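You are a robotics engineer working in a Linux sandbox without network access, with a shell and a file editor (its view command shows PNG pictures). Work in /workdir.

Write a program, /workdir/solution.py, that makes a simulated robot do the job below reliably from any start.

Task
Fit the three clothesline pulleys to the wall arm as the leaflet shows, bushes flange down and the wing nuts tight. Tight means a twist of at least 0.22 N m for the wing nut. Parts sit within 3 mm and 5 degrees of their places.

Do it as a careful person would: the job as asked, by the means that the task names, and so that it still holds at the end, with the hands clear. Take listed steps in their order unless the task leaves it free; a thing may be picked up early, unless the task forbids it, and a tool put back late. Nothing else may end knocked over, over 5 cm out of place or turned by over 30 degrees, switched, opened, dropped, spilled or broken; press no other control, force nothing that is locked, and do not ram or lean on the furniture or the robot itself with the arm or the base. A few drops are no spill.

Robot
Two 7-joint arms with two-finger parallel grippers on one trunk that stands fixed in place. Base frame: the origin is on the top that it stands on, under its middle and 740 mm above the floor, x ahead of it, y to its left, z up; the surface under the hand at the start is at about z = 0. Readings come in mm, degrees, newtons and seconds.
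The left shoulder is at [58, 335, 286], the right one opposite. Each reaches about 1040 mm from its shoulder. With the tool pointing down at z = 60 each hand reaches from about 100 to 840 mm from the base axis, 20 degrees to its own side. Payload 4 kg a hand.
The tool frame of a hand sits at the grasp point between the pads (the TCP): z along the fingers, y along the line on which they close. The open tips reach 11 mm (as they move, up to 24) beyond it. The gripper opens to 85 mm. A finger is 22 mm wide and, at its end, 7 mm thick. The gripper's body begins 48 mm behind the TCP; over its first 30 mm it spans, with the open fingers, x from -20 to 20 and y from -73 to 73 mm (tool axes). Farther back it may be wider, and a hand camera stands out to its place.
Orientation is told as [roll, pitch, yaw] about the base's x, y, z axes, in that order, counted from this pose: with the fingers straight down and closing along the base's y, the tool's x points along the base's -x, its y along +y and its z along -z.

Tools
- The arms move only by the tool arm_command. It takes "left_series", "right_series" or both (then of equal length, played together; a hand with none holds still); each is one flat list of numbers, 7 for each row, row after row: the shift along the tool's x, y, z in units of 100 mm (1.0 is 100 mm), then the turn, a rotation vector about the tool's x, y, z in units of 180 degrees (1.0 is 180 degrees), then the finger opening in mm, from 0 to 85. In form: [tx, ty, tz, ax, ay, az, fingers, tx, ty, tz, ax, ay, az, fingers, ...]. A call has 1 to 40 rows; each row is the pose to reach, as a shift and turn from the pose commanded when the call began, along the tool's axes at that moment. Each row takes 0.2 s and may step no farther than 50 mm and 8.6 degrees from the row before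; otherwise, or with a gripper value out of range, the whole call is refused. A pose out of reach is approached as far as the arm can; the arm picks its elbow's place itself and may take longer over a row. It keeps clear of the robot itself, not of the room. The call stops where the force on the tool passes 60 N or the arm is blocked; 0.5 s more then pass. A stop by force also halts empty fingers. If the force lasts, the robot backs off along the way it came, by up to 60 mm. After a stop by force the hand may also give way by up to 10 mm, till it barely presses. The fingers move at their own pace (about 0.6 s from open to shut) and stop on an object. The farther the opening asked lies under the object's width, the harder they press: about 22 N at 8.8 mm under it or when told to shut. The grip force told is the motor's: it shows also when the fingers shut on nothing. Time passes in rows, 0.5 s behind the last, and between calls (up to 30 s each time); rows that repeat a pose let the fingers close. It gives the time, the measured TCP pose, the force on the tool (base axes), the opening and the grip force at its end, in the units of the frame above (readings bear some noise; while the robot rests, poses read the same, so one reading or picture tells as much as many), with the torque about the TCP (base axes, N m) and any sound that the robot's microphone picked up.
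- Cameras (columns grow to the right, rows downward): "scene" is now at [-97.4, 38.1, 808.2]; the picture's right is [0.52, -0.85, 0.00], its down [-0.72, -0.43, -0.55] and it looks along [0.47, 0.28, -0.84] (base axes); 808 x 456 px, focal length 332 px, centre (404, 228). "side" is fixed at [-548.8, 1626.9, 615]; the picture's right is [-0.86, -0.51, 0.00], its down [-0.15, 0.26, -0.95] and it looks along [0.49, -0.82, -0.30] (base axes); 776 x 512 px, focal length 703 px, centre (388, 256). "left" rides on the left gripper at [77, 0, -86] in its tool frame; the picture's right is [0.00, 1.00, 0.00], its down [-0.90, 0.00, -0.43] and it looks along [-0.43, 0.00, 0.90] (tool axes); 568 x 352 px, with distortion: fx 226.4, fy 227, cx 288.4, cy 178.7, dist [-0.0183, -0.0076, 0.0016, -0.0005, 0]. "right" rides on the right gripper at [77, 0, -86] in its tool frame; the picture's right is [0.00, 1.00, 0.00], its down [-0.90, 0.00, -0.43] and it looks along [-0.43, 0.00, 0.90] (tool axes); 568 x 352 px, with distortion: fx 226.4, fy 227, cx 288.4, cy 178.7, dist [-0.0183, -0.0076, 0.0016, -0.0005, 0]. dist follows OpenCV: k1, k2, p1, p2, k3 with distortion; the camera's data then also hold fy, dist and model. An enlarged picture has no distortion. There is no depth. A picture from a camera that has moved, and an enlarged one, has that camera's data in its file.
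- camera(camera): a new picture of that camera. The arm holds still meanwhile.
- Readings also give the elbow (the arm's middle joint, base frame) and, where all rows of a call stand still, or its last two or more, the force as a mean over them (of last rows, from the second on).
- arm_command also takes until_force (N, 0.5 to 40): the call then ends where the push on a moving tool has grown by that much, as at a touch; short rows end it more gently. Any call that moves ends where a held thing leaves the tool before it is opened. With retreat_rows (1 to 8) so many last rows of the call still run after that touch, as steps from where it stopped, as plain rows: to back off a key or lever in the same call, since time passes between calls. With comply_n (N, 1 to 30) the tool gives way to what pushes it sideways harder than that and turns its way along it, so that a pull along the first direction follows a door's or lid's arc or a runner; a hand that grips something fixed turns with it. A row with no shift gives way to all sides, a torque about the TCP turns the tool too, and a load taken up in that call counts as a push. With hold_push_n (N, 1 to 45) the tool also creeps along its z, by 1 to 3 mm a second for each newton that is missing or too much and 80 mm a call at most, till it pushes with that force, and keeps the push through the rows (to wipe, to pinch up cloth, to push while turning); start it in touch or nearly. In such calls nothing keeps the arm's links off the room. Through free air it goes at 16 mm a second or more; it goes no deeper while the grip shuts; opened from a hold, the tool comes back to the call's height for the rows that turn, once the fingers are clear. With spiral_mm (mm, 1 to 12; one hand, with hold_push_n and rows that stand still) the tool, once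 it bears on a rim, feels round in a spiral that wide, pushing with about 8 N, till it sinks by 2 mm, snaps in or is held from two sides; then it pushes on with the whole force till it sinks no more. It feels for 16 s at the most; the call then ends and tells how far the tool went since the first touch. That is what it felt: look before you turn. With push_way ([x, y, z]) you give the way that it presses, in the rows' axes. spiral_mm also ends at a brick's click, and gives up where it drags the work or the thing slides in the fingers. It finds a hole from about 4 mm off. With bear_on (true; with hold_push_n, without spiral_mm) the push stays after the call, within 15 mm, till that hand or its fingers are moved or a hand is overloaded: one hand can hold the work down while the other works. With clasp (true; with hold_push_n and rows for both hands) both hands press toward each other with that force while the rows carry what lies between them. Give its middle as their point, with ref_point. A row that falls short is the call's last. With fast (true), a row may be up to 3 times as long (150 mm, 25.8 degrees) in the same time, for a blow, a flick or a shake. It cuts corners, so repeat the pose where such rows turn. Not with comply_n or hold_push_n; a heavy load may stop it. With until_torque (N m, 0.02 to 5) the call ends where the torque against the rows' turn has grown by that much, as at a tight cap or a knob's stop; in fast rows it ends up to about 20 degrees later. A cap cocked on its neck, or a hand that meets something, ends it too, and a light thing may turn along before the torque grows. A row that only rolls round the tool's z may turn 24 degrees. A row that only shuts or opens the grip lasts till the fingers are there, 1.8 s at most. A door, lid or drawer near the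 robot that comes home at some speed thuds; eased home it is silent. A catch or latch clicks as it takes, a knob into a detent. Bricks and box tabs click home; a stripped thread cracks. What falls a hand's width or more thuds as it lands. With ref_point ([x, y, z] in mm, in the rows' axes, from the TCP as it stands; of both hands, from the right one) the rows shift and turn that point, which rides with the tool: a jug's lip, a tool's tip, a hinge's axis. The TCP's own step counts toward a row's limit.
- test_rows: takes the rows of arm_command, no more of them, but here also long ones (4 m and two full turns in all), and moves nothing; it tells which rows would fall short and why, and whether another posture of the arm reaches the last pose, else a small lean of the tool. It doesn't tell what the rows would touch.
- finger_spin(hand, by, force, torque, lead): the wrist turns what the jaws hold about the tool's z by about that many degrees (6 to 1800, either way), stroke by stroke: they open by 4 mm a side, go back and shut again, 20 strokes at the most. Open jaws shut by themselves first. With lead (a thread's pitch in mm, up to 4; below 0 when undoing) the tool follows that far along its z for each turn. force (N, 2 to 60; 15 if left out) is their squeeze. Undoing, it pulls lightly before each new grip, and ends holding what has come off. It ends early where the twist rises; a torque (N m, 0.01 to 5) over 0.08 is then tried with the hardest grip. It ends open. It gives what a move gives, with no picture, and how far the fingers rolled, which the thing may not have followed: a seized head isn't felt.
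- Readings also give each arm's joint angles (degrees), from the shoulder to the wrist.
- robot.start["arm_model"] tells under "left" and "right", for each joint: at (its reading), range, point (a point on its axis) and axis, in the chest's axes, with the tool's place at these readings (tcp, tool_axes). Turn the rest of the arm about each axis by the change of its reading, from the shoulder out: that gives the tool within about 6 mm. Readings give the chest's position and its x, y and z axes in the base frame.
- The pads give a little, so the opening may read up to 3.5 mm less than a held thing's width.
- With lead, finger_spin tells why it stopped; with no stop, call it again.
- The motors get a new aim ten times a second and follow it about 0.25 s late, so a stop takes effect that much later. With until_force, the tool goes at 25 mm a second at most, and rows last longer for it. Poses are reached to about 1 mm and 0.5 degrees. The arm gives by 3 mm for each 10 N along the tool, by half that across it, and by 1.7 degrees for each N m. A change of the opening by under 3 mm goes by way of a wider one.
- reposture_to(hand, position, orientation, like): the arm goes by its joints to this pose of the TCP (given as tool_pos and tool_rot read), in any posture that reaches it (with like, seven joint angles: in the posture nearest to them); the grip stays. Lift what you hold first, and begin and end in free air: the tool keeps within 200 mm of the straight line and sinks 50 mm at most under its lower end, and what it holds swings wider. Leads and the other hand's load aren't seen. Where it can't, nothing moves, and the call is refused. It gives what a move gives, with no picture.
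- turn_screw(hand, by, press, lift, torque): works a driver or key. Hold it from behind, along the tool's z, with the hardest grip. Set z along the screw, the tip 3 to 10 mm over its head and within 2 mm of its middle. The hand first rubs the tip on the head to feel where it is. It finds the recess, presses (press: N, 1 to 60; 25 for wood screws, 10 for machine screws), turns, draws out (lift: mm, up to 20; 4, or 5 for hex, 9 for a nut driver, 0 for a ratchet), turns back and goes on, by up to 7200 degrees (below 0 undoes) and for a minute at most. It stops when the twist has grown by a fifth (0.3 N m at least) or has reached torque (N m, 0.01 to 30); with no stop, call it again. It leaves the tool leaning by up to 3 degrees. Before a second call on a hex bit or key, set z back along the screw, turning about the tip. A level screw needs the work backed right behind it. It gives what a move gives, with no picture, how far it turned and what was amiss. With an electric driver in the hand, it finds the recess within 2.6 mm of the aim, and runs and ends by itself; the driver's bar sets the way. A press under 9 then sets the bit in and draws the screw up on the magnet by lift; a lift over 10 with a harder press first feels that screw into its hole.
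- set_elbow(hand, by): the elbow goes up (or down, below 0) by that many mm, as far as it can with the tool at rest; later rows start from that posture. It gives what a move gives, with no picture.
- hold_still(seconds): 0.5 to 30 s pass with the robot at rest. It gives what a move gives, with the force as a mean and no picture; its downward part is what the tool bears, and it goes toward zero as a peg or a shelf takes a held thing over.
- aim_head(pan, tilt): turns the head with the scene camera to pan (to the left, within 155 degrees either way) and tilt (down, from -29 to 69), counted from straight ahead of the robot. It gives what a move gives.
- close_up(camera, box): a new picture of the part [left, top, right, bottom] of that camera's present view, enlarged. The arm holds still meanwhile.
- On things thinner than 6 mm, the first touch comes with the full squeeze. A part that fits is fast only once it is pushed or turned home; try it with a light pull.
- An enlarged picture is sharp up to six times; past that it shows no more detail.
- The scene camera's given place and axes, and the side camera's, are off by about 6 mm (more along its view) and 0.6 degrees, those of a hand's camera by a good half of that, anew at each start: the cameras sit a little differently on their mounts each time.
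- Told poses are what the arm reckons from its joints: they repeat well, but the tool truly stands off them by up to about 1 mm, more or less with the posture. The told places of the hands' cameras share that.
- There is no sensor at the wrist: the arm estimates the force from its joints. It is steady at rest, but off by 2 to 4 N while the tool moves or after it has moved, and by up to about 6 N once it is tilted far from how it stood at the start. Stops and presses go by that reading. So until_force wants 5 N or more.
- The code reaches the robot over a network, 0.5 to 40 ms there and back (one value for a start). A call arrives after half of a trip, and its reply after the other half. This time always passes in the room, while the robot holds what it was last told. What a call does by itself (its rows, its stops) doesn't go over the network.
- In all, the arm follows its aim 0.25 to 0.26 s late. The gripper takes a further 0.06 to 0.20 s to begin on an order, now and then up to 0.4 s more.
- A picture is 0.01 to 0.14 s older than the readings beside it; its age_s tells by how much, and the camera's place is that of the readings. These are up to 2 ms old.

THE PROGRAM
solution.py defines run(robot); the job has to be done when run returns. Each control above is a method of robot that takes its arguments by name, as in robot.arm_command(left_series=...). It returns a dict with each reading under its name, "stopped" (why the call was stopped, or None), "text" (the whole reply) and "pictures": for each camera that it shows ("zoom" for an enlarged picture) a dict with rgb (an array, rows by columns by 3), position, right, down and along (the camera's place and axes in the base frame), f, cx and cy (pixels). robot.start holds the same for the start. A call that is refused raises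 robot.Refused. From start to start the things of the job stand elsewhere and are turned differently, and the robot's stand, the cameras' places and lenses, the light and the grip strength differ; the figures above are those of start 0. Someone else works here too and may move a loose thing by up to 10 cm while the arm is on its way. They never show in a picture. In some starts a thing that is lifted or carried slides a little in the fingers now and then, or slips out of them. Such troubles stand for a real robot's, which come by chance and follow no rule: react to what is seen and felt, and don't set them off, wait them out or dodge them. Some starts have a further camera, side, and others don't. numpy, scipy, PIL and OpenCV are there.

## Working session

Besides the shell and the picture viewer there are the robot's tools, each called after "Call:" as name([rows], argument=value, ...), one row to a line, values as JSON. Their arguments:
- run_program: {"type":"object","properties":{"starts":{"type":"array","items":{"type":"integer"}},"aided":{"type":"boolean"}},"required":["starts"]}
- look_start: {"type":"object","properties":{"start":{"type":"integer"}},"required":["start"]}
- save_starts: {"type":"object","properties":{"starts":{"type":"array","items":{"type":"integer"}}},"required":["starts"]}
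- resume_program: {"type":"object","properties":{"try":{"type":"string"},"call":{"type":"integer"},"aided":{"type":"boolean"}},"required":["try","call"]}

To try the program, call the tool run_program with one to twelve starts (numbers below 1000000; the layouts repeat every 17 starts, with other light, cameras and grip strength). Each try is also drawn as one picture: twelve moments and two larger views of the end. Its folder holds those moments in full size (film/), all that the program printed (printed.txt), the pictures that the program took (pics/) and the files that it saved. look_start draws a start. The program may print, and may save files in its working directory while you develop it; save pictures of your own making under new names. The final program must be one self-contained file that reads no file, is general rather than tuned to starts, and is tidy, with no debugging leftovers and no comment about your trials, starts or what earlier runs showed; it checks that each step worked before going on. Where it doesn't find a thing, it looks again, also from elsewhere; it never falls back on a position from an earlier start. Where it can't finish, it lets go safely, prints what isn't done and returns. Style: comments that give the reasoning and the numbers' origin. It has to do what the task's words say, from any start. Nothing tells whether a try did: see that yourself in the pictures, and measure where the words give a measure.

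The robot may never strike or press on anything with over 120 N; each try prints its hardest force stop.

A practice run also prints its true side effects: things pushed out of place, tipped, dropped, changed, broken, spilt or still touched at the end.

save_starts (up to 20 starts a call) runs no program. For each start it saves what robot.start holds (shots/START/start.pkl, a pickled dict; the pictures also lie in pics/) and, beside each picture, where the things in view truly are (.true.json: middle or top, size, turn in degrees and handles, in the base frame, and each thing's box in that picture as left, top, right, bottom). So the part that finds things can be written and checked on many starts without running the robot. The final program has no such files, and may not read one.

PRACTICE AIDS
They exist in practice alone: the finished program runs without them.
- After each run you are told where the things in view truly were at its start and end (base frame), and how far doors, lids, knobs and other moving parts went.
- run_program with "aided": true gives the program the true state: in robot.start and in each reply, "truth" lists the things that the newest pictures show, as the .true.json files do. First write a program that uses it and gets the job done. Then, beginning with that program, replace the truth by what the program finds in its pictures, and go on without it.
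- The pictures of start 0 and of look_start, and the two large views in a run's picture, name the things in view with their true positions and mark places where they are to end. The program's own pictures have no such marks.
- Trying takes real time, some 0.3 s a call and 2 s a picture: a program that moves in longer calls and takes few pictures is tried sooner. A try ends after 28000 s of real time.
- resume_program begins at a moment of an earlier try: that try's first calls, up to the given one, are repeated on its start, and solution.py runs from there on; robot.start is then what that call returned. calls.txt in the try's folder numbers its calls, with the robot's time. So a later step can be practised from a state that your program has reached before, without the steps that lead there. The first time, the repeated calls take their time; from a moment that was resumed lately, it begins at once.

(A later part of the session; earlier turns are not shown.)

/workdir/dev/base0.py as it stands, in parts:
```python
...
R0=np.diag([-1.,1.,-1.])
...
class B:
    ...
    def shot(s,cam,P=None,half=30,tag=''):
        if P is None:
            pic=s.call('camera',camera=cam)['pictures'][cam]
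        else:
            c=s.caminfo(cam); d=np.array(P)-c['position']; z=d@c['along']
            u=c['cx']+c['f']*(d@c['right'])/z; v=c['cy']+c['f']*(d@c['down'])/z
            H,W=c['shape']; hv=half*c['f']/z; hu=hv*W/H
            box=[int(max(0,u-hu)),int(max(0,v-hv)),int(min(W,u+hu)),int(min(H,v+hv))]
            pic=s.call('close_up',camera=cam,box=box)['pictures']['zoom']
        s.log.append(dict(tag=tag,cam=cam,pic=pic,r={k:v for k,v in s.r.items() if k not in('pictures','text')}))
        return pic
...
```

Call:
run_program(starts=[0], aided=true)

```text
start 0: the program ran to its end; ended at 104 s after 83 calls; force stops 0; side effects: none; picture: runs/003_start0/film.png
truly, at the start (base frame, mm): wall arm middle [347.0, 150.0, 40.0], turned -85.0 degrees; flanged bush middle [230.0, 282.0, 12.0], turned 63.0 degrees; pulley sheave middle [348.0, 453.0, 9.0], turned -9.0 degrees; line guard middle [187.0, -103.0, 18.0], turned 0.0 degrees; flanged bush middle [142.0, 301.0, 12.0], turned 128.0 degrees; pulley sheave middle [193.0, 619.0, 9.0], turned 165.0 degrees; line guard middle [596.0, -91.0, 18.0], turned -62.0 degrees; flanged bush middle [507.0, 620.0, 12.0], turned 145.0 degrees; pulley sheave middle [386.0, 561.0, 9.0], turned -45.0 degrees; line guard middle [273.0, -241.0, 18.0], turned 129.0 degrees; wing nut middle [195.0, -216.0, 11.0], turned 161.0 degrees; wing nut middle [457.0, -3.0, 11.0], turned 179.0 degrees; wing nut middle [418.0, -70.0, 11.0], turned -129.0 degrees; leaflet middle [616.0, 226.0, 133.0], turned -91.0 degrees
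truly, at the end (base frame, mm): wall arm middle [347.0, 150.0, 40.0], turned -85.0 degrees; flanged bush middle [230.0, 282.0, 12.0], turned 63.0 degrees; pulley sheave middle [348.0, 453.0, 9.0], turned -9.0 degrees; line guard middle [187.0, -103.0, 18.0], turned 0.0 degrees; flanged bush middle [142.0, 301.0, 12.0], turned 128.0 degrees; pulley sheave middle [193.0, 619.0, 9.0], turned 165.0 degrees; line guard middle [596.0, -91.0, 18.0], turned -62.0 degrees; flanged bush middle [507.0, 620.0, 12.0], turned 145.0 degrees; pulley sheave middle [386.0, 561.0, 9.0], turned -45.0 degrees; line guard middle [273.0, -241.0, 18.0], turned 129.0 degrees; wing nut middle [195.0, -216.0, 11.0], turned 161.0 degrees; wing nut middle [457.0, -3.0, 11.0], turned 179.0 degrees; wing nut middle [418.0, -70.0, 11.0], turned -129.0 degrees; leaflet middle [616.0, 226.0, 133.0], turned -91.0 degrees
1, 45.0, -39.8, 105.3, 40.0, 44.6, 108.4] None {} dt 1.2
move [418 -70  56] | t 85.3 [418.6, -70.0, 55.9] [0.2, 0.1, 51.5] F [0.6, 0.7, 0.2] T [-0.29, -0.01, -0.11] op 85.1 0.1 q [3.6, 50.7, -52.2, 104.7, 50.9, 51.8, 151.2] None {"right joints allow a turn about the tool's z of": [360.0, -40.0]} dt 1.8
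rest | t 86.8 [418.4, -69.9, 56.1] [0.1, 0.1, 51.4] F [1.3, -0.5, 0.6] T [-0.09, 0.1, -0.08] op 85.1 0.1 q [3.7, 50.7, -52.2, 104.7, 50.9, 51.8, 151.0] None {} dt 1.2
move [418 -70 150] | t 88.7 [417.8, -69.9, 149.8] [0.0, -0.3, -0.3] F [-0.3, 0.3, -1.3] T [-0.1, -0.09, 0.02] op 85.1 0.1 q [5.5, 36.7, -47.3, 100.0, 31.8, 57.3, 114.7] None {"right joints allow a turn about the tool's z of": [360.0, -90.0]} dt 1.8
move [ 300 -100  150] | t 90.0 [300.0, -100.8, 150.6] [0.1, 0.0, 0.3] F [1.2, -0.3, -0.1] T [-0.06, 0.19, -0.05] op 85.1 0.0 q [3.4, 25.2, -52.8, 119.5, 27.1, 47.9, 107.9] None {"right joints allow a turn about the tool's z of": [360.0, -120.0]} dt 1.9
move [ 187 -103   73] | t 92.1 [187.8, -101.7, 73.7] [-0.1, 0.3, -0.3] F [-0.5, -0.9, -0.5] T [0.0, -0.09, -0.04] op 85.1 0.0 q [29.4, 27.4, -40.0, 137.2, 39.8, 27.1, 76.9] None {"right joints allow a turn about the tool's z of": [360.0, -140.0]} dt 1.8
rest | t 93.6 [187.7, -101.7, 73.6] [-0.1, 0.3, -0.3] F [-0.3, -0.8, -1.0] T [-0.01, -0.05, -0.04] op 85.1 0.1 q [29.4, 27.4, -40.0, 137.2, 39.8, 27.1, 76.9] None {} dt 1.5
move [ 187 -103   73] | t 96.1 [186.4, -103.7, 73.0] [0.1, 0.2, 45.1] F [0.4, 0.7, 0.7] T [-0.17, -0.01, 0.04] op 85.1 0.2 q [22.1, 31.6, -51.4, 137.4, 50.2, 32.0, 110.5] None {"right joints allow a turn about the tool's z of": [360.0, -90.0]} dt 2.4
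rest | t 97.7 [186.5, -103.7, 73.0] [0.1, 0.2, 45.0] F [0.8, 0.8, 0.7] T [-0.2, 0.04, 0.05] op 85.1 0.0 q [22.0, 31.7, -51.4, 137.4, 50.2, 32.0, 110.5] None {} dt 1.7
move [ 187 -103   73] | t 99.4 [187.4, -103.2, 72.8] [0.1, -0.2, 90.1] F [-0.4, -1.1, -0.9] T [0.06, 0.04, -0.11] op 85.1 0.0 q [15.4, 38.1, -63.1, 137.5, 59.4, 39.5, 145.1] None {"right joints allow a turn about the tool's z of": [360.0, -50.0]} dt 1.7
rest | t 100.9 [187.4, -103.3, 73.0] [0.0, -0.2, 90.0] F [-0.7, -0.7, -1.0] T [-0.03, 0.02, -0.12] op 85.1 0.1 q [15.5, 38.0, -63.0, 137.5, 59.4, 39.5, 144.9] None {} dt 1.3
move [ 187 -103  150] | t 103.8 [185.9, -103.1, 150.4] [0.0, -0.3, 0.0] F [0.3, 0.4, -1.2] T [-0.12, 0.02, -0.02] op 85.1 0.0 q [11.8, 16.1, -58.4, 131.2, 21.1, 42.0, 95.0] None {"right joints allow a turn about the tool's z of": [290.0, -150.0]} dt 2.7
```

```bash
cd /workdir; ls runs/003_start0; head -30 runs/003_start0/printed.txt | cut -c1-260; cat > dev/sheet.py <<'EOF'
import sys,cv2,numpy as np
def sheet(ims,out,cols=3,w=None,labels=None):
    H=max(i.shape[0] for i in ims); W=max(i.shape[1] for i in ims)
    if w:
        ims=[cv2.resize(i,(w,int(i.shape[0]*w/i.shape[1])),interpolation=cv2.INTER_AREA) for i in ims]
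        H=max(i.shape[0] for i in ims); W=w
    rows=-(-len(ims)//cols); g=np.zeros((rows*H,cols*W,3),np.uint8)
    for k,i in enumerate(ims):
        r,c=divmod(k,cols); i=np.ascontiguousarray(i).copy()
        cv2.putText(i,str(labels[k] if labels else k),(4,16),0,0.55,(255,255,0),1,cv2.LINE_AA)
        g[r*H:r*H+i.shape[0],c*W:c*W+i.shape[1]]=i
    cv2.imwrite(out,g[...,::-1])
EOF
python3 -c "
import pickle,sys; sys.path.insert(0,'dev')
from sheet import sheet
L=pickle.load(open('runs/003_start0/log.pkl','rb'))
ix=[i for i,l in enumerate(L) if l['cam']!='side']
sheet([L[i]['pic']['rgb'] for i in ix[1:]],'tmp/a.png',3,labels=ix[1:])
sheet([l['pic']['rgb'] for l in L if l['cam']=='side']+[L[0]['pic']['rgb']],'tmp/b.png',2)
print([(i,l['tag'],l['pic']['f']) for i,l in enumerate(L)])
"
```

```text
calls.txt
film
film.png
log.pkl
pics
printed.txt
solution.py
/workdir/runs/003_start0 True
move [400 400 300] | t 1.6 [399.2, 400.2, 300.1] [-0.2, -0.3, 0.0] F [-0.3, 0.6, -0.1] T [-0.05, -0.1, 0.11] op 85.1 0.0 q [-71.7, 27.0, -86.1, 99.8, 27.3, 79.1, 160.7] None {"left joints allow a turn about the tool's z of": [50.0, -360.0]} dt 1.1
move [348 453 150] | t 3.1 [347.7, 453.0, 149.7] [0.0, 0.1, 0.1] F [-1.8, 0.3, 1.2] T [-0.12, -0.28, 0.16] op 85.1 0.0 q [-75.5, 35.7, -75.4, 122.4, 42.8, 56.1, 155.8] None {"left joints allow a turn about the tool's z of": [60.0, -360.0]} dt 0.9
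move [348 453  54] | t 5.4 [347.5, 453.0, 53.6] [0.0, 0.1, 0.1] F [-0.6, 0.3, -0.2] T [-0.05, 0.01, -0.06] op 85.1 0.2 q [-63.1, 44.0, -57.8, 129.1, 61.0, 42.3, 141.0] None {"left joints allow a turn about the tool's z of": [40.0, -360.0]} dt 0.9
rest | t 7.0 [347.7, 453.2, 53.8] [0.1, 0.1, 0.1] F [-0.6, 0.8, 0.0] T [-0.13, 0.01, -0.05] op 85.1 0.0 q [-63.1, 43.9, -57.8, 129.1, 61.0, 42.3, 141.0] None {} dt 1.2
move [348 453  54] | t 9.8 [348.9, 453.7, 54.4] [-0.1, -0.3, -60.0] F [-1.1, 1.4, -0.9] T [-0.34, -0.17, 0.09] op 85.1 0.1 q [-64.5, 98.4, -114.2, 128.9, 81.1, 113.8, 175.5] None {"left joints allow a turn about the tool's z of": [0.0, -360.0]} dt 1.7
rest | t 11.3 [348.6, 453.6, 54.0] [0.0, 0.0, -60.0] F [-1.3, 0.9, -1.5] T [-0.23, -0.15, 0.07] op 85.1 0.0 q [-64.3, 98.3, -114.0, 128.9, 81.1, 113.8, 175.2] None {} dt 0.8
move [348 453  54] | t 15.0 [347.9, 452.9, 54.5] [0.2, 0.1, 59.7] F [-0.5, 1.3, 0.3] T [-0.29, -0.11, 0.01] op 85.1 0.0 q [-70.2, 80.0, -96.3, 128.7, 78.1, 88.7, 61.3] None {"left joints allow a turn about the tool's z of": [120.0, -360.0]} dt 2.1
rest | t 16.5 [347.9, 452.7, 54.4] [0.2, 0.1, 59.8] F [-0.5, 1.3, -0.1] T [-0.29, -0.09, 0.02] op 85.1 0.1 q [-70.2, 79.9, -96.3, 128.7, 78.1, 88.7, 61.3] None {} dt 0.9
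move [348 453 150] | t 18.6 [347.4, 453.2, 150.1] [-0.3, -0.1, 0.0] F [-0.9, 0.0, -0.3] T [-0.11, -0.12, 0.06] op 85.1 0.1 q [-70.5, 74.8, -112.1, 122.5, 65.0, 99.3, 122.8] None {"left joints allow a turn about the tool's z of": [60.0, -360.0]} dt 1.3
move [480 600 150] | t 20.1 [480.0, 599.4, 150.2] [-0.1, 0.2, -0.1] F [-0.5, -0.4, -0.4] T [-0.09, -0.1, -0.02] op 85.1 0.1 q [-68.8, 75.5, -100.0, 87.4, 75.5, 100.5, 158.9] None {"left joints allow a turn about the tool's z of": [20.0, -360.0]} dt 0.9
move [507 620  57] | t 21.3 [507.2, 620.9, 56.8] [0.3, 0.0, 0.1] F [-1.5, 0.2, 0.1] T [-0.06, -0.26, 0.15] op 85.1 0.1 q [-67.2, 83.8, -93.6, 85.4, 84.4, 94.2, 161.4] None {"left joints allow a turn about the tool's z of": [10.0, -360.0]} dt 0.7
rest | t 22.8 [507.3, 620.9, 57.4] [0.4, -0.2, 0.1] F [-1.3, 0.7, -0.5] T [-0.11, -0.22, 0.14] op 85.1 0.0 q [-67.3, 83.8, -93.7, 85.6, 84.5, 94.1, 161.3] None {} dt 0.8
move [507 620  57] | t 23.9 [506.6, 621.4, 57.2] [0.1, -0.4, -14.4] F [-0.1, -1.0, -0.9] T [0.03, -0.03, 0.03] op 85.1 0.1 q [-66.7, 89.1, -101.3, 85.6, 90.1, 101.0, 175.4] None {'left hand out of reach, approached as far as the arm can': 'row 3 (row 3: joint 
rest | t 25.4 [506.5, 621.5, 57.2] [0.2, -0.3, -14.3] F [0.3, -0.8, -0.6] T [-0.01, 0.01, 0.07] op 85.1 0.0 q [-66.7, 89.1, -101.3, 85.6, 90.2, 101.0, 175.3] None {} dt 0.8
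move [507 620  57] | t 28.1 [506.7, 620.4, 56.7] [0.1, 0.0, 59.9] F [0.1, 0.4, 1.4] T [-0.02, 0.1, 0.14] op 85.1 0.1 q [-67.1, 85.1, -95.4, 85.3, 85.5, 95.9, 101.4] None {"left joints allow a turn about the tool's z of": [70.0, -280.0]} dt 1.6
rest | t 29.6 [507.0, 619.9, 56.6] [0.2, 0.0, 59.9] F [0.0, 0.6, 0.8] T [-0.13, 0.13, 0.14] op 85.1 0.0 q [-67.0, 85.1, -95.3, 85.2, 85.5, 95.9, 101.4] None {} dt 1.4
move [507 620 150] | t 31.8 [506.8, 620.1, 150.4] [-0.2, -0.2, -0.3] F [-2.6, 0.6, -1.1] T [-0.06, -0.37, 0.07] op 85.1 0.1 q [-66.2, 77.2, -100.8, 80.2, 78.8, 102.4, 163.8] None {"left joints allow a turn about the tool's z of": [10.0, -360.0]} dt 1.3
move [480 600 150] | t 34.7 [479.7, 600.0, 149.8] [0.3, -0.3, 90.4] F [-1.4, 1.0, -1.3] T [-0.2, -0.21, 0.03] op 14.8 0.0 q [-69.8, 67.5, -89.1, 87.6, 67.7, 90.5, 71.9] None {"left joints allow a turn about the tool's z of": [110.0, -350.0]} dt 1.9
move [480 600 150] | t 39.7 [480.1, 598.8, 149.6] [0.2, -0.2, -20.1] F [-1.0, -0.2, 0.7] T [0.02, -0.16, 0.15] op 85.1 0.1 q [-64.3, 87.7, -117.5, 88.3, 88.5, 117.4, 175.2] None {'left hand out of reach, approached as far as the arm can': 'row 15 (row 15: join
move [350 300 200] | t 43.2 [349.5, 300.1, 199.9] [0.1, 0.0, 0.0] F [-1.3, -0.6, -1.4] T [0.07, -0.02, -0.08] op 85.1 0.1 q [-50.7, 54.6, -106.6, 120.8, 51.8, 84.6, 106.5] None {"left joints allow a turn about the tool's z of": [90.0, -340.0]} dt 1.8
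move [340.9 219.7 150. ] | t 44.3 [340.2, 219.5, 149.8] [0.2, 0.1, 0.0] F [0.4, 0.8, -0.4] T [-0.1, 0.13, -0.12] op 85.1 0.1 q [-32.9, 53.3, -94.8, 124.1, 56.2, 74.0, 92.2] None {"left joints allow a turn about the tool's z of": [110.0, -330.0]} dt 0.8
move [340.9 219.7 115. ] | t 45.0 [341.1, 220.0, 115.1] [-0.3, -0.1, -0.1] F [-0.9, -0.1, 0.2] T [0.08, -0.11, -0.05] op 85.1 0.1 q [-31.2, 56.7, -90.5, 127.3, 62.3, 70.6, 88.5] None {"left joints allow a turn about the tool's z of": [110.0, -360.0]} dt 0.7
rest | t 46.5 [341.3, 219.9, 115.6] [-0.3, -0.2, -0.1] F [-0.8, -0.3, -0.2] T [0.09, -0.05, -0.06] op 85.1 0.1 q [-31.3, 56.6, -90.6, 127.4, 62.3, 70.6, 88.5] None {} dt 0.9
move [340.9 219.7 115. ] | t 49.1 [341.0, 219.3, 114.2] [-0.4, 0.1, -79.9] F [-0.4, 1.2, 0.0] T [-0.18, -0.08, -0.01] op 85.1 0.1 q [-28.3, 70.4, -101.8, 126.9, 67.0, 87.2, 159.8] None {"left joints allow a turn about the tool's z of": [30.0, -360.0]} dt 1.6
rest | t 50.6 [341.0, 219.5, 114.6] [-0.3, -0.1, -79.8] F [-0.3, 1.1, -0.2] T [-0.19, -0.06, 0.01] op 85.1 0.0 q [-28.5, 70.3, -101.9, 127.0, 67.0, 87.0, 159.7] None {} dt 0.9
move [340.9 219.7 150. ] | t 53.1 [340.6, 220.2, 150.4] [0.1, -0.5, 0.0] F [-1.3, -0.3, -0.5] T [-0.04, -0.23, -0.15] op 85.1 0.0 q [-33.4, 52.2, -94.3, 124.6, 56.2, 72.7, 92.6] None {"left joints allow a turn about the tool's z of": [110.0, -330.0]} dt 1.5
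move [349.6 120.1 150. ] | t 54.3 [349.5, 119.4, 149.3] [0.4, 0.3, -0.1] F [-1.3, 1.4, -0.8] T [-0.17, -0.12, -0.05] op 85.1 0.1 q [-13.5, 52.4, -86.3, 114.4, 55.6, 73.0, 85.8] None {"left joints allow a turn about the tool's z of": [110.0, -360.0]} dt 1.6
move [349.6 120.1 115. ] | t 55.0 [349.8, 119.7, 115.2] [-0.1, -0.1, -0.2] F [-0.8, 1.3, 0.6] T [-0.28, -0.06, 0.04] op 85.1 0.1 q [-12.2, 54.7, -82.3, 117.6, 60.4, 68.5, 83.0] None {"left joints allow a turn about the tool's z of": [110.0, -360.0]} dt 0.6
rest | t 56.5 [349.2, 120.0, 115.5] [-0.2, -0.1, -0.2] F [-0.2, 0.9, 0.3] T [-0.22, -0.05, 0.02] op 85.1 0.1 q [-12.3, 54.7, -82.4, 117.7, 60.4, 68.4, 82.9] None {} dt 0.9
[(0, 'full', 226.4), (1, 'hand', 2982.5), (2, 'sheave', 827.0), (3, 'sheave', 827.0), (4, 'sheave', 827.6), (5, 'bush', 1325.5), (6, 'bush', 1327.5), (7, 'bush', 1323.7), (8, 'hand', 2857.6), (9, 'hand', 2857.6), (10, 'stud', 871.5), (11, 'stud', 863.0), (12, 'stud', 871.5), (13, 'stud', 871.5), (14, 'stud', 871.5), (15, 'stud', 871.5), (16, 'nut', 1026.7), (17, 'nut', 1018.4), (18, 'nut', 1018.3), (19, 'guard', 666.4), (20, 'guard', 671.6), (21, 'guard', 665.9)]
```

View /workdir/tmp/a.png

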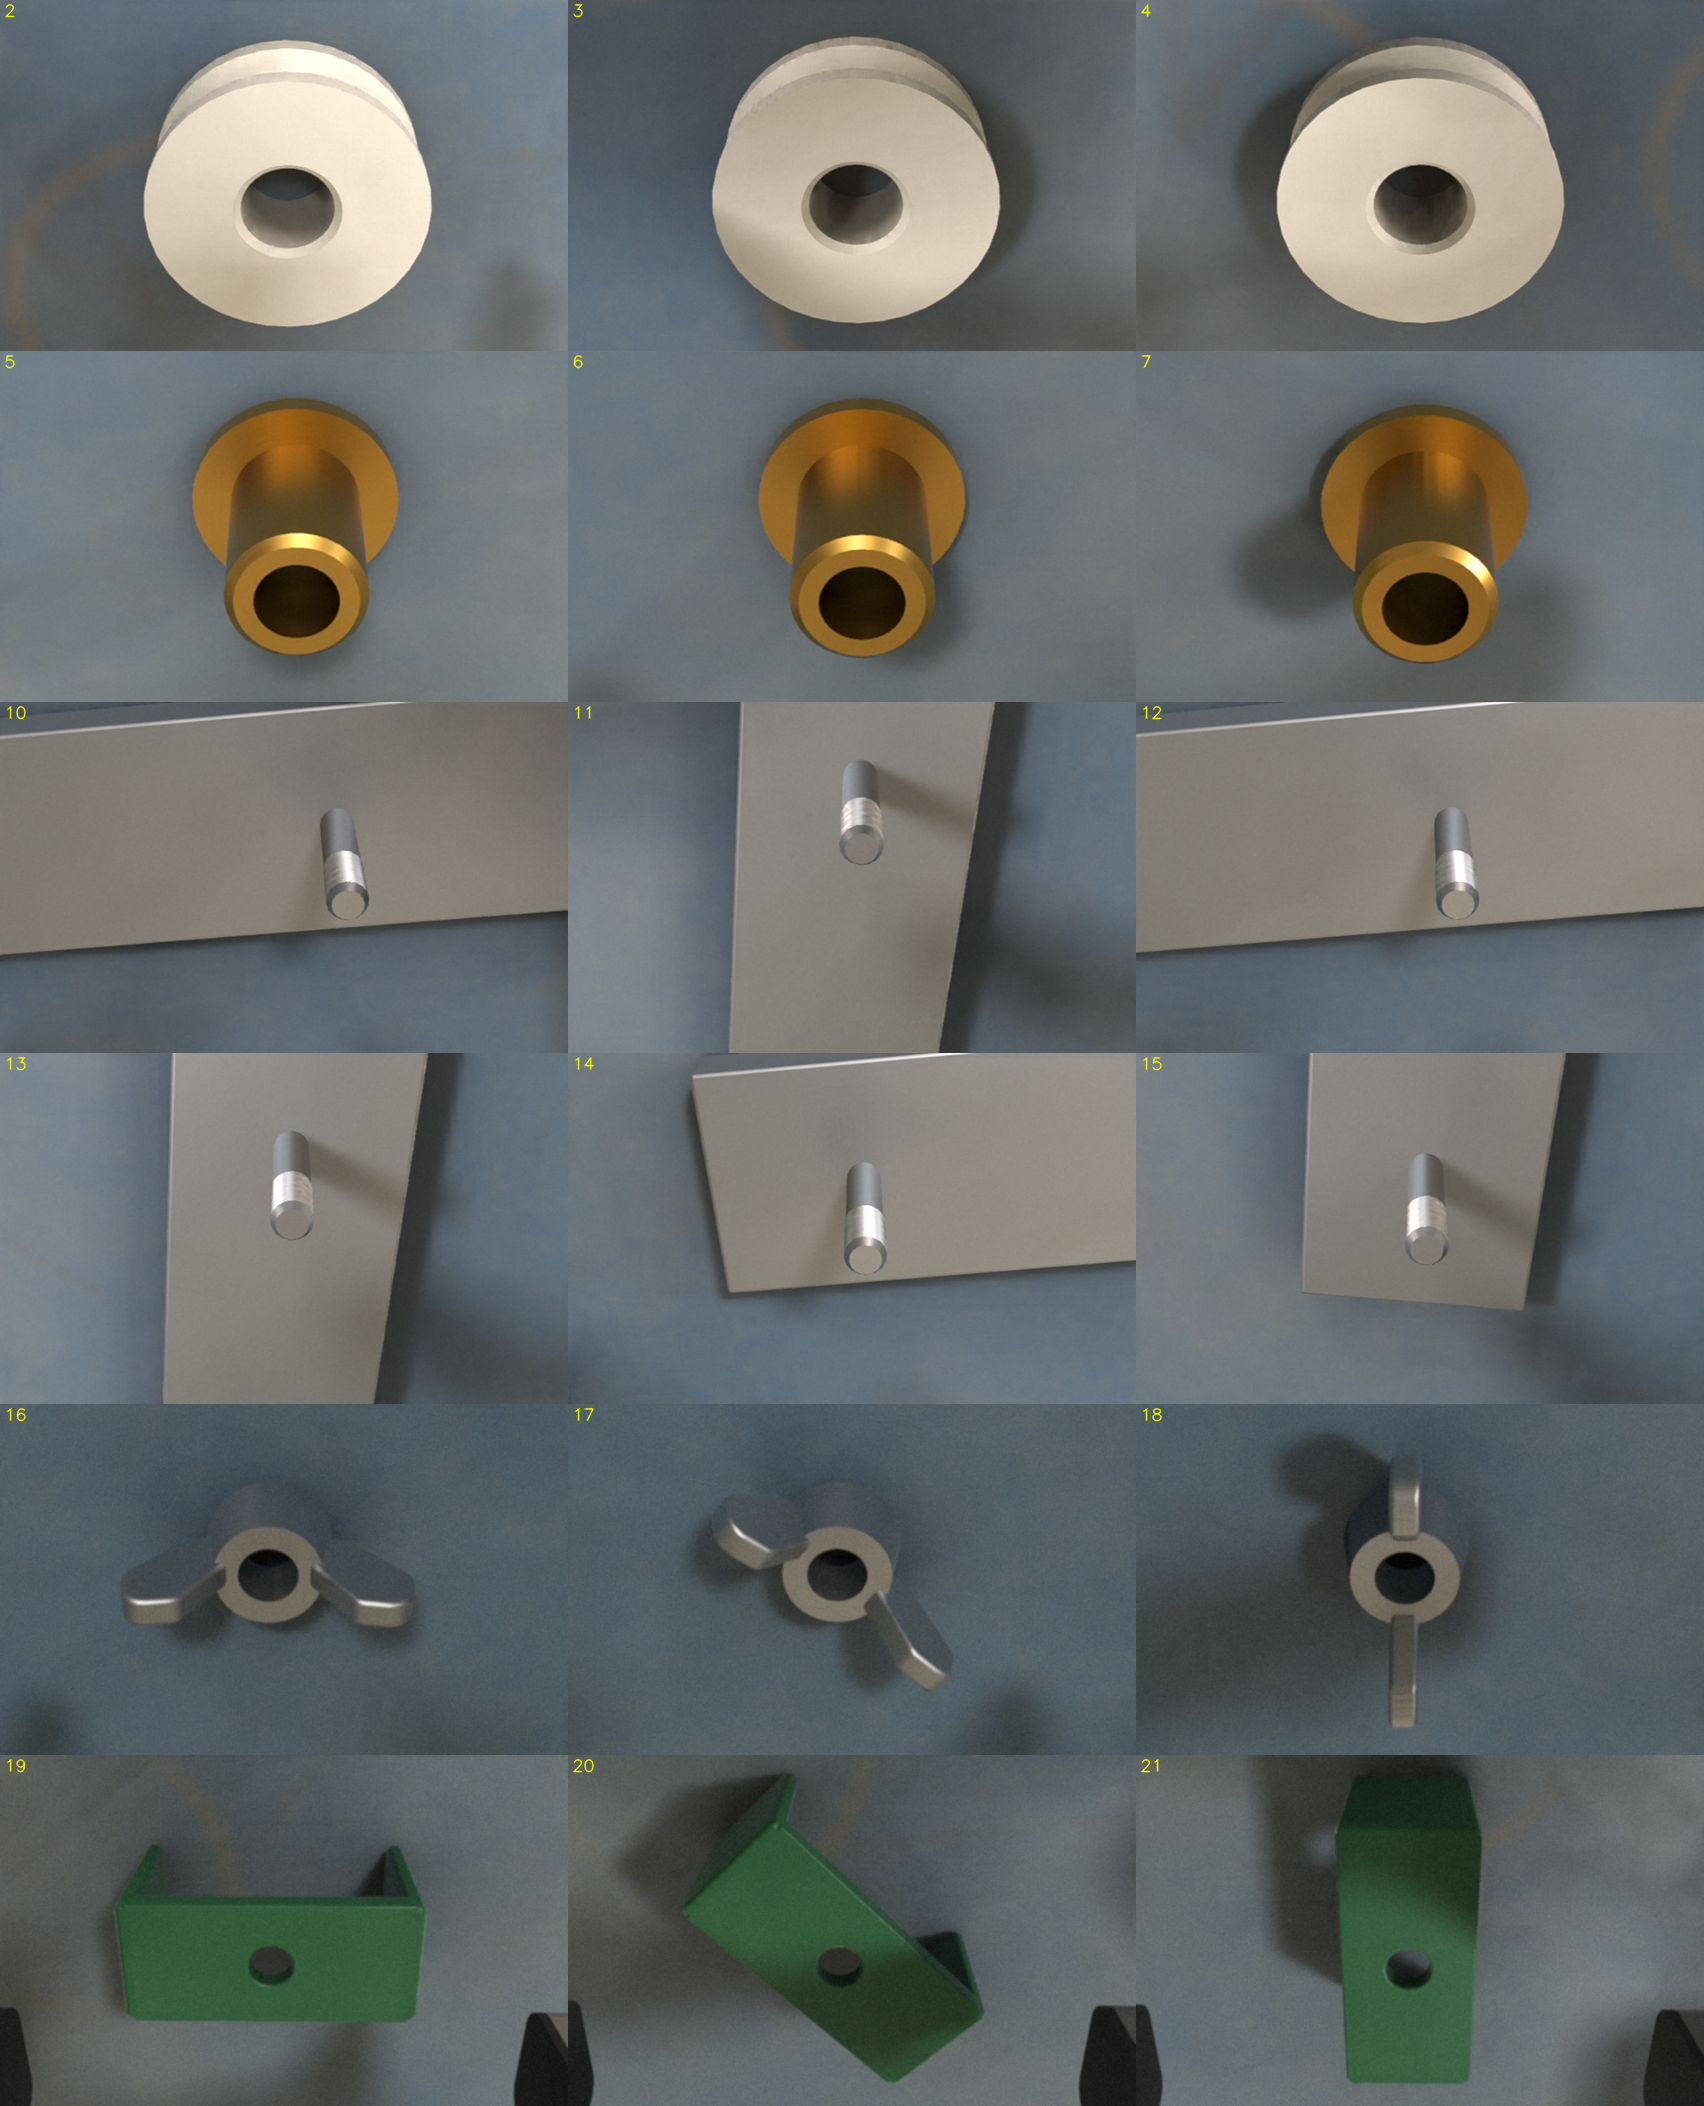

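View /workdir/tmp/b.png

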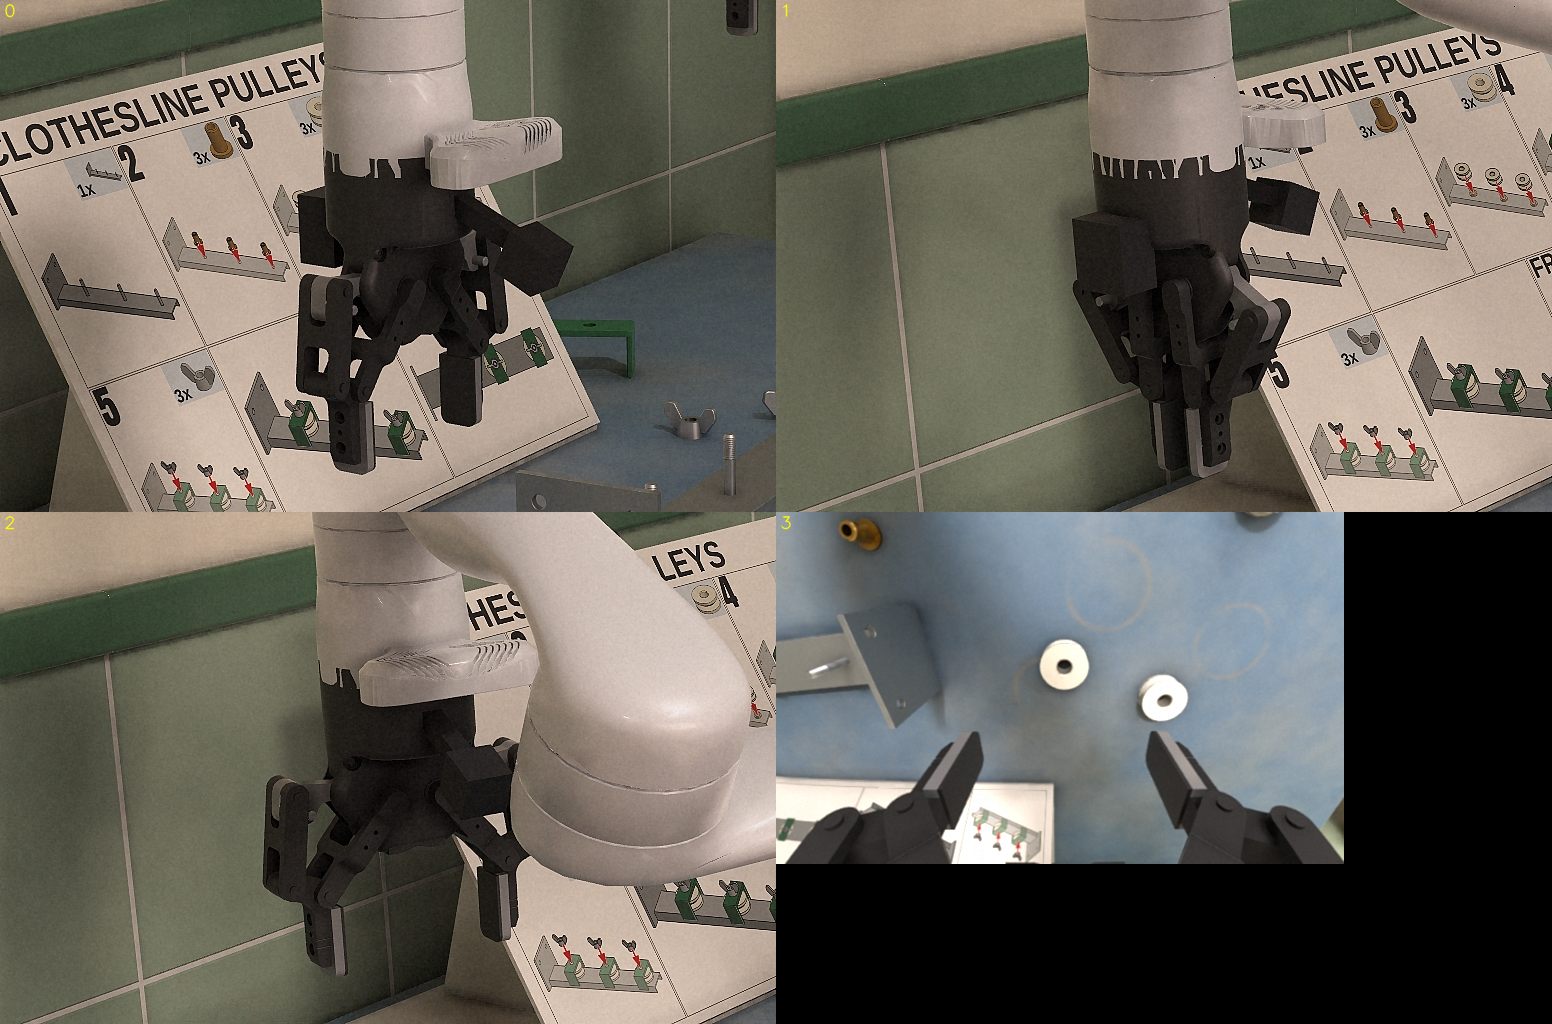

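```bash
cd /workdir; cat > dev/vis0.py <<'EOF'
import numpy as np, cv2
from scipy.spatial.transform import Rotation as Rot
def unit(v): return v/np.maximum(np.linalg.norm(v,axis=-1,keepdims=True),1e-9)
def in_poly(poly,a,b):
    ins=np.zeros(a.shape,bool)
    for (x0,y0),(x1,y1) in zip(poly,np.roll(poly,-1,0)):
        if y0!=y1: ins^=((y0>b)!=(y1>b))&(a<x0+(b-y0)*(x1-x0)/(y1-y0))
    return ins
def seg(a,b,n):
    t=((np.arange(n)+.5)/n)[:,None]; return a+(b-a)*t,np.tile(unit(b-a),(n,1))
class Lathe:
    def __init__(s,prof,n=48): s.prof=np.array(prof,float); s.n=n
    def inside(s,P): return in_poly(s.prof,np.hypot(P[...,0],P[...,1]),P[...,2])
    def edges(s,eye):
        a=(np.arange(s.n)+.5)*2*np.pi/s.n; c,sn=np.cos(a),np.sin(a); out=[]
        for r,z in s.prof:
            out.append((np.c_[r*c,r*sn,z+0*c],np.c_[-sn,c,0*c]))
        az=np.arctan2(eye[1],eye[0]); d=np.hypot(eye[0],eye[1])
        for (r0,z0),(r1,z1) in zip(s.prof,np.roll(s.prof,-1,0)):
            if z1-z0>2.5:
                q=(r0+(r1-r0)/(z1-z0)*(eye[2]-z0))/d
                q=np.clip(q,-1,1)
                for sg in(1,-1):
                    b=az+sg*np.arccos(q); e=np.array([np.cos(b),np.sin(b),0])
                    out.append(seg(e*r0+[0,0,z0],e*r1+[0,0,z1],10))
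        return out
class Prism:
    def __init__(s,poly,half,n=10): s.poly=np.array(poly,float); s.half=half; s.n=n
    def inside(s,P): return in_poly(s.poly,P[...,1],P[...,2])&(abs(P[...,0])<s.half)
    def edges(s,eye):
        out=[]
        for a,b in zip(s.poly,np.roll(s.poly,-1,0)):
            for x in(-s.half,s.half): out.append(seg(np.r_[x,a],np.r_[x,b],s.n))
            out.append(seg(np.r_[-s.half,a],np.r_[s.half,a],s.n))
        return out
def model_edges(prims,eye):
    e=[x for p in prims for x in p.edges(eye)]
    return np.vstack([x[0] for x in e]),np.vstack([x[1] for x in e])
def visible(prims,P,eye):
    Q=P[:,None]+unit(eye-P)[:,None]*np.geomspace(.5,70,50)[None,:,None]
    return ~np.any([p.inside(Q).any(1) for p in prims],0)
class View:
    def __init__(s,pic):
        s.rgb=pic['rgb']; s.f=pic['f']; s.c=np.array([pic['cx'],pic['cy']])-.5
        s.p0=np.array(pic['position'],float); s.R0=Rot.from_matrix(np.c_[pic['right'],pic['down'],pic['along']]).as_matrix()
        s.correct(np.zeros(6)); s.g=cv2.GaussianBlur(s.rgb.astype(np.float32),(0,0),1.0)
    def correct(s,c): s.p=s.p0+s.R0@c[:3]; s.R=s.R0@Rot.from_rotvec(c[3:],degrees=True).as_matrix()
    def project(s,P):
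        Q=(P-s.p)@s.R; return Q[...,:2]/Q[...,2:]*s.f+s.c
    def search(s,uv,n,w):
        t=np.arange(-w-1,w+1.01,.5); Q=(uv[:,None]+n[:,None]*t[None,:,None]).astype(np.float32)
        tg=np.c_[-n[:,1],n[:,0]][:,None].astype(np.float32)
        pr=sum(cv2.remap(s.g,(Q+k*tg)[...,0],(Q+k*tg)[...,1],cv2.INTER_LINEAR) for k in(-1.5,0,1.5))/3
        g=np.linalg.norm(pr[:,2:]-pr[:,:-2],axis=2); t=t[1:-1]
        pk=(g[:,1:-1]>=g[:,:-2])&(g[:,1:-1]>=g[:,2:])
        sc=pk*g[:,1:-1]/(g[:,1:-1]+8)*np.exp(-.5*(t[1:-1]/w*1.2)**2)
        i=sc.argmax(1)+1; k=np.arange(len(uv)); a,b,c=g[k,i-1],g[k,i],g[k,i+1]
        H,W=s.rgb.shape[:2]; ok=(uv[:,0]>w+2)&(uv[:,0]<W-w-3)&(uv[:,1]>w+2)&(uv[:,1]<H-w-3)
        return t[i]+.25*np.clip((a-c)/np.minimum(a-2*b+c,-1e-6),-1,1),b*(sc.max(1)>0)*ok
EOF
cat > dev/geo.py <<'EOF'
import sys,pickle; sys.path.insert(0,'dev')
from vis0 import *; from sheet import sheet
from scipy.optimize import least_squares
L=pickle.load(open('runs/003_start0/log.pkl','rb'))
def Rz(a): return Rot.from_euler('z',a,degrees=True).as_matrix()
def sheave(d): return [Lathe([(d['b'],1),(d['c'],0),(24,0),(24,d['t']),(18,8),(18,10),(24,18-d['t']),(24,18),(d['c'],18),(d['b'],18-d['ch'])])]
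def bush(d): return [Lathe([(d['b'],0),(12,0),(12,d['t']),(d['r'],d['t']),(d['r'],24-d['ch']),(d['c'],24),(d['b'],24)])]
def guard(d):
    a,t=d['a'],d['t']; return [Prism([(-a,0),(-a+t,0),(-a+t,36-d['tt']),(a-t,36-d['tt']),(a-t,0),(a,0),(a,36),(-a,36)],d['w']),Lathe([(d['b'],36-d['tt']),(d['b']+.01,36)])]
def nut(d):
    w=[(d['y0'],d['z0']),(d['y1'],d['z1']),(20.5,d['z2']),(d['y3'],22),(d['y4'],22),(d['y5'],d['h'])]
    return [Lathe([(d['b'],0),(d['R'],0),(d['r'],d['h']),(d['b'],d['h'])]),Prism(w,d['w'],6),Prism([(-y,z) for y,z in w],d['w'],6)]
def fit(idx,mk,d0,pos,yaw,fixed=(),ws=(12,8,5,3,2,2),shift=None):
    vs=[View(L[i]['pic']) for i in idx]; keys=[k for k in d0 if k not in fixed]
    x=np.r_[[d0[k] for k in keys],np.concatenate([np.r_[pos+(shift[k] if shift is not None else 0),0,0,yaw] for k in range(len(vs))])]; x0=x.copy()
    def geo(x,k):
        d=dict(d0); d.update(zip(keys,x)); q=x[len(keys)+6*k:][:6]; R=Rot.from_euler('xyz',q[3:],degrees=True).as_matrix(); eye=R.T@(vs[k].p-q[:3])
        m=mk(d); P,T=model_edges(m,eye); return m,eye,P,P@R.T+q[:3],T@R.T
    for it,w in enumerate(ws):
        C=[]
        for k,v in enumerate(vs):
            m,eye,P,W,T=geo(x,k); vis=visible(m,P,eye)
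            if mk is guard: vis|=(np.hypot(P[:,0],P[:,1])<6)&(P[:,2]>35.9)
            uv=v.project(W[vis]); t=unit(v.project(W[vis]+T[vis]*.1)-uv); n=np.c_[-t[:,1],t[:,0]]
            off,g=v.search(uv,n,w); C.append((vis,uv+n*off[:,None],n,g/(g+8)))
        def res(x):
            r=[((v.project(geo(x,k)[3][c[0]])-c[1])*c[2]).sum(1)*c[3] for k,(v,c) in enumerate(zip(vs,C))]
            pr=(x-x0)*np.r_[[3. if it<2 else .3]*len(keys),[.05,.05,.05,5,5,.05]*len(vs)]
            return np.concatenate(r+[pr])
        o=least_squares(res,x,loss='cauchy',f_scale=w/4,max_nfev=8); x=o.x
    print({k:round(v,2) for k,v in zip(keys,x.tolist())},'rms',np.median(abs(o.fun)))
    print(np.round(x[len(keys):].reshape(-1,6),2))
    ims=[]
    for k,v in enumerate(vs):
        im=cv2.resize(v.rgb,None,fx=2,fy=2,interpolation=cv2.INTER_CUBIC)
        uv=v.project(geo(x,k)[3][C[k][0]])
        for u in uv: cv2.circle(im,tuple(np.round((u*2+.5)*16).astype(int)),20,(255,0,0),-1,cv2.LINE_AA,4)
        ims.append(im[:,170:-170])
    return ims
if __name__=='__main__':
    def init(idx,uvs,P):
        out=[]
        for i,uv in zip(idx,uvs):
            v=View(L[i]['pic']); r=v.R@np.r_[(np.array(uv)-v.c)/v.f,1]; Q=v.p+r*(P[2]-v.p[2])/r[2]; out.append(Q-P); 
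        print(np.round(out,1)); return np.array(out)
    ims=[]
    sh=init([2,3,4],[(288,205),(288,200),(285,200)],np.array([348,453,18.]))
    ims+=fit([2,3,4],sheave,dict(b=8,c=9,t=3,ch=1),np.array([348,453,0.]),0,shift=sh)[:1]
    sh=init([5,6,7],[(296,249),(294,251),(289,257)],np.array([507,620,24.]))
    ims+=fit([5,6,7],bush,dict(b=4.4,c=6.5,t=3,ch=1,r=7.5),np.array([507,620,0.]),0,shift=sh)[:1]
    sh=init([19,20,21],[(271,210),(272,210),(272,213)],np.array([187,-103,36.]))
    ims+=fit([19,20,21],guard,dict(a=31.5,t=3,tt=3,w=14,b=4.7),np.array([187,-103,0.]),0,shift=sh,fixed=['a'])[1:2]
    sh=init([16,17,18],[(268,170),(269,170),(269,173)],np.array([418,-70,11.]))
    ims+=fit([16,17,18],nut,dict(b=4.2,R=9.5,r=7.6,h=11,w=1.8,y0=8,z0=2,y1=17,z1=9,z2=17,y3=18.5,y4=12.5,y5=6),np.array([418,-70,0.]),-39,shift=sh)
    sheet(ims,'tmp/a.png',3,w=560)
EOF
python3 dev/geo.py
```

```text
[[-1.3 -0.5  0. ]
 [-1.4 -0.1  0. ]
 [-1.7 -1.5  0. ]]Traceback (most recent call last):
  File "/workdir/dev/geo.py", line 48, in <module>
    ims+=fit([2,3,4],sheave,dict(b=8,c=9,t=3,ch=1),np.array([348,453,0.]),0,shift=sh)[:1]
         ~~~^^^^^^^^^^^^^^^^^^^^^^^^^^^^^^^^^^^^^^^^^^^^^^^^^^^^^^^^^^^^^^^^^^^^^^^^^
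  File "/workdir/dev/geo.py", line 30, in fit
    o=least_squares(res,x,loss='cauchy',f_scale=w/4,max_nfev=8); x=o.x
    return func(*args, **kwargs)
    result = trf(vector_fun.fun, vector_fun.jac, x0, f0, J0, lb, ub, ftol, xtol,
                 gtol, max_nfev, x_scale, loss_function, tr_solver,
                 tr_options.copy(), verbose, callback=callback_wrapped)
    return trf_no_bounds(
        fun, jac, x0, f0, J0, ftol, xtol, gtol, max_nfev, x_scale,
        loss_function, tr_solver, tr_options, verbose, callback=callback)
    f_new = fun(x_new)
    self._update_fun()
    ~~~~~~~~~~~~~~~~^^
    self.f = self.fun_wrapped(xp_copy(self.x))
             ~~~~~~~~~~~~~~~~^^^^^^^^^^^^^^^^^
    return np.atleast_1d(self.fun(x))
                         ~~~~~~~~^^^
    return self.f(x, *self.args, **self.kwargs)
           ~~~~~~^^^^^^^^^^^^^^^^^^^^^^^^^^^^^^
  File "/workdir/dev/geo.py", line 27, in res
    r=[((v.project(geo(x,k)[3][c[0]])-c[1])*c[2]).sum(1)*c[3] for k,(v,c) in enumerate(zip(vs,C))]
                   ~~~~~~~~~~~^^^^^^
IndexError: boolean index did not match indexed array along axis 0; size of axis is 540 but size of corresponding boolean axis is 560
```

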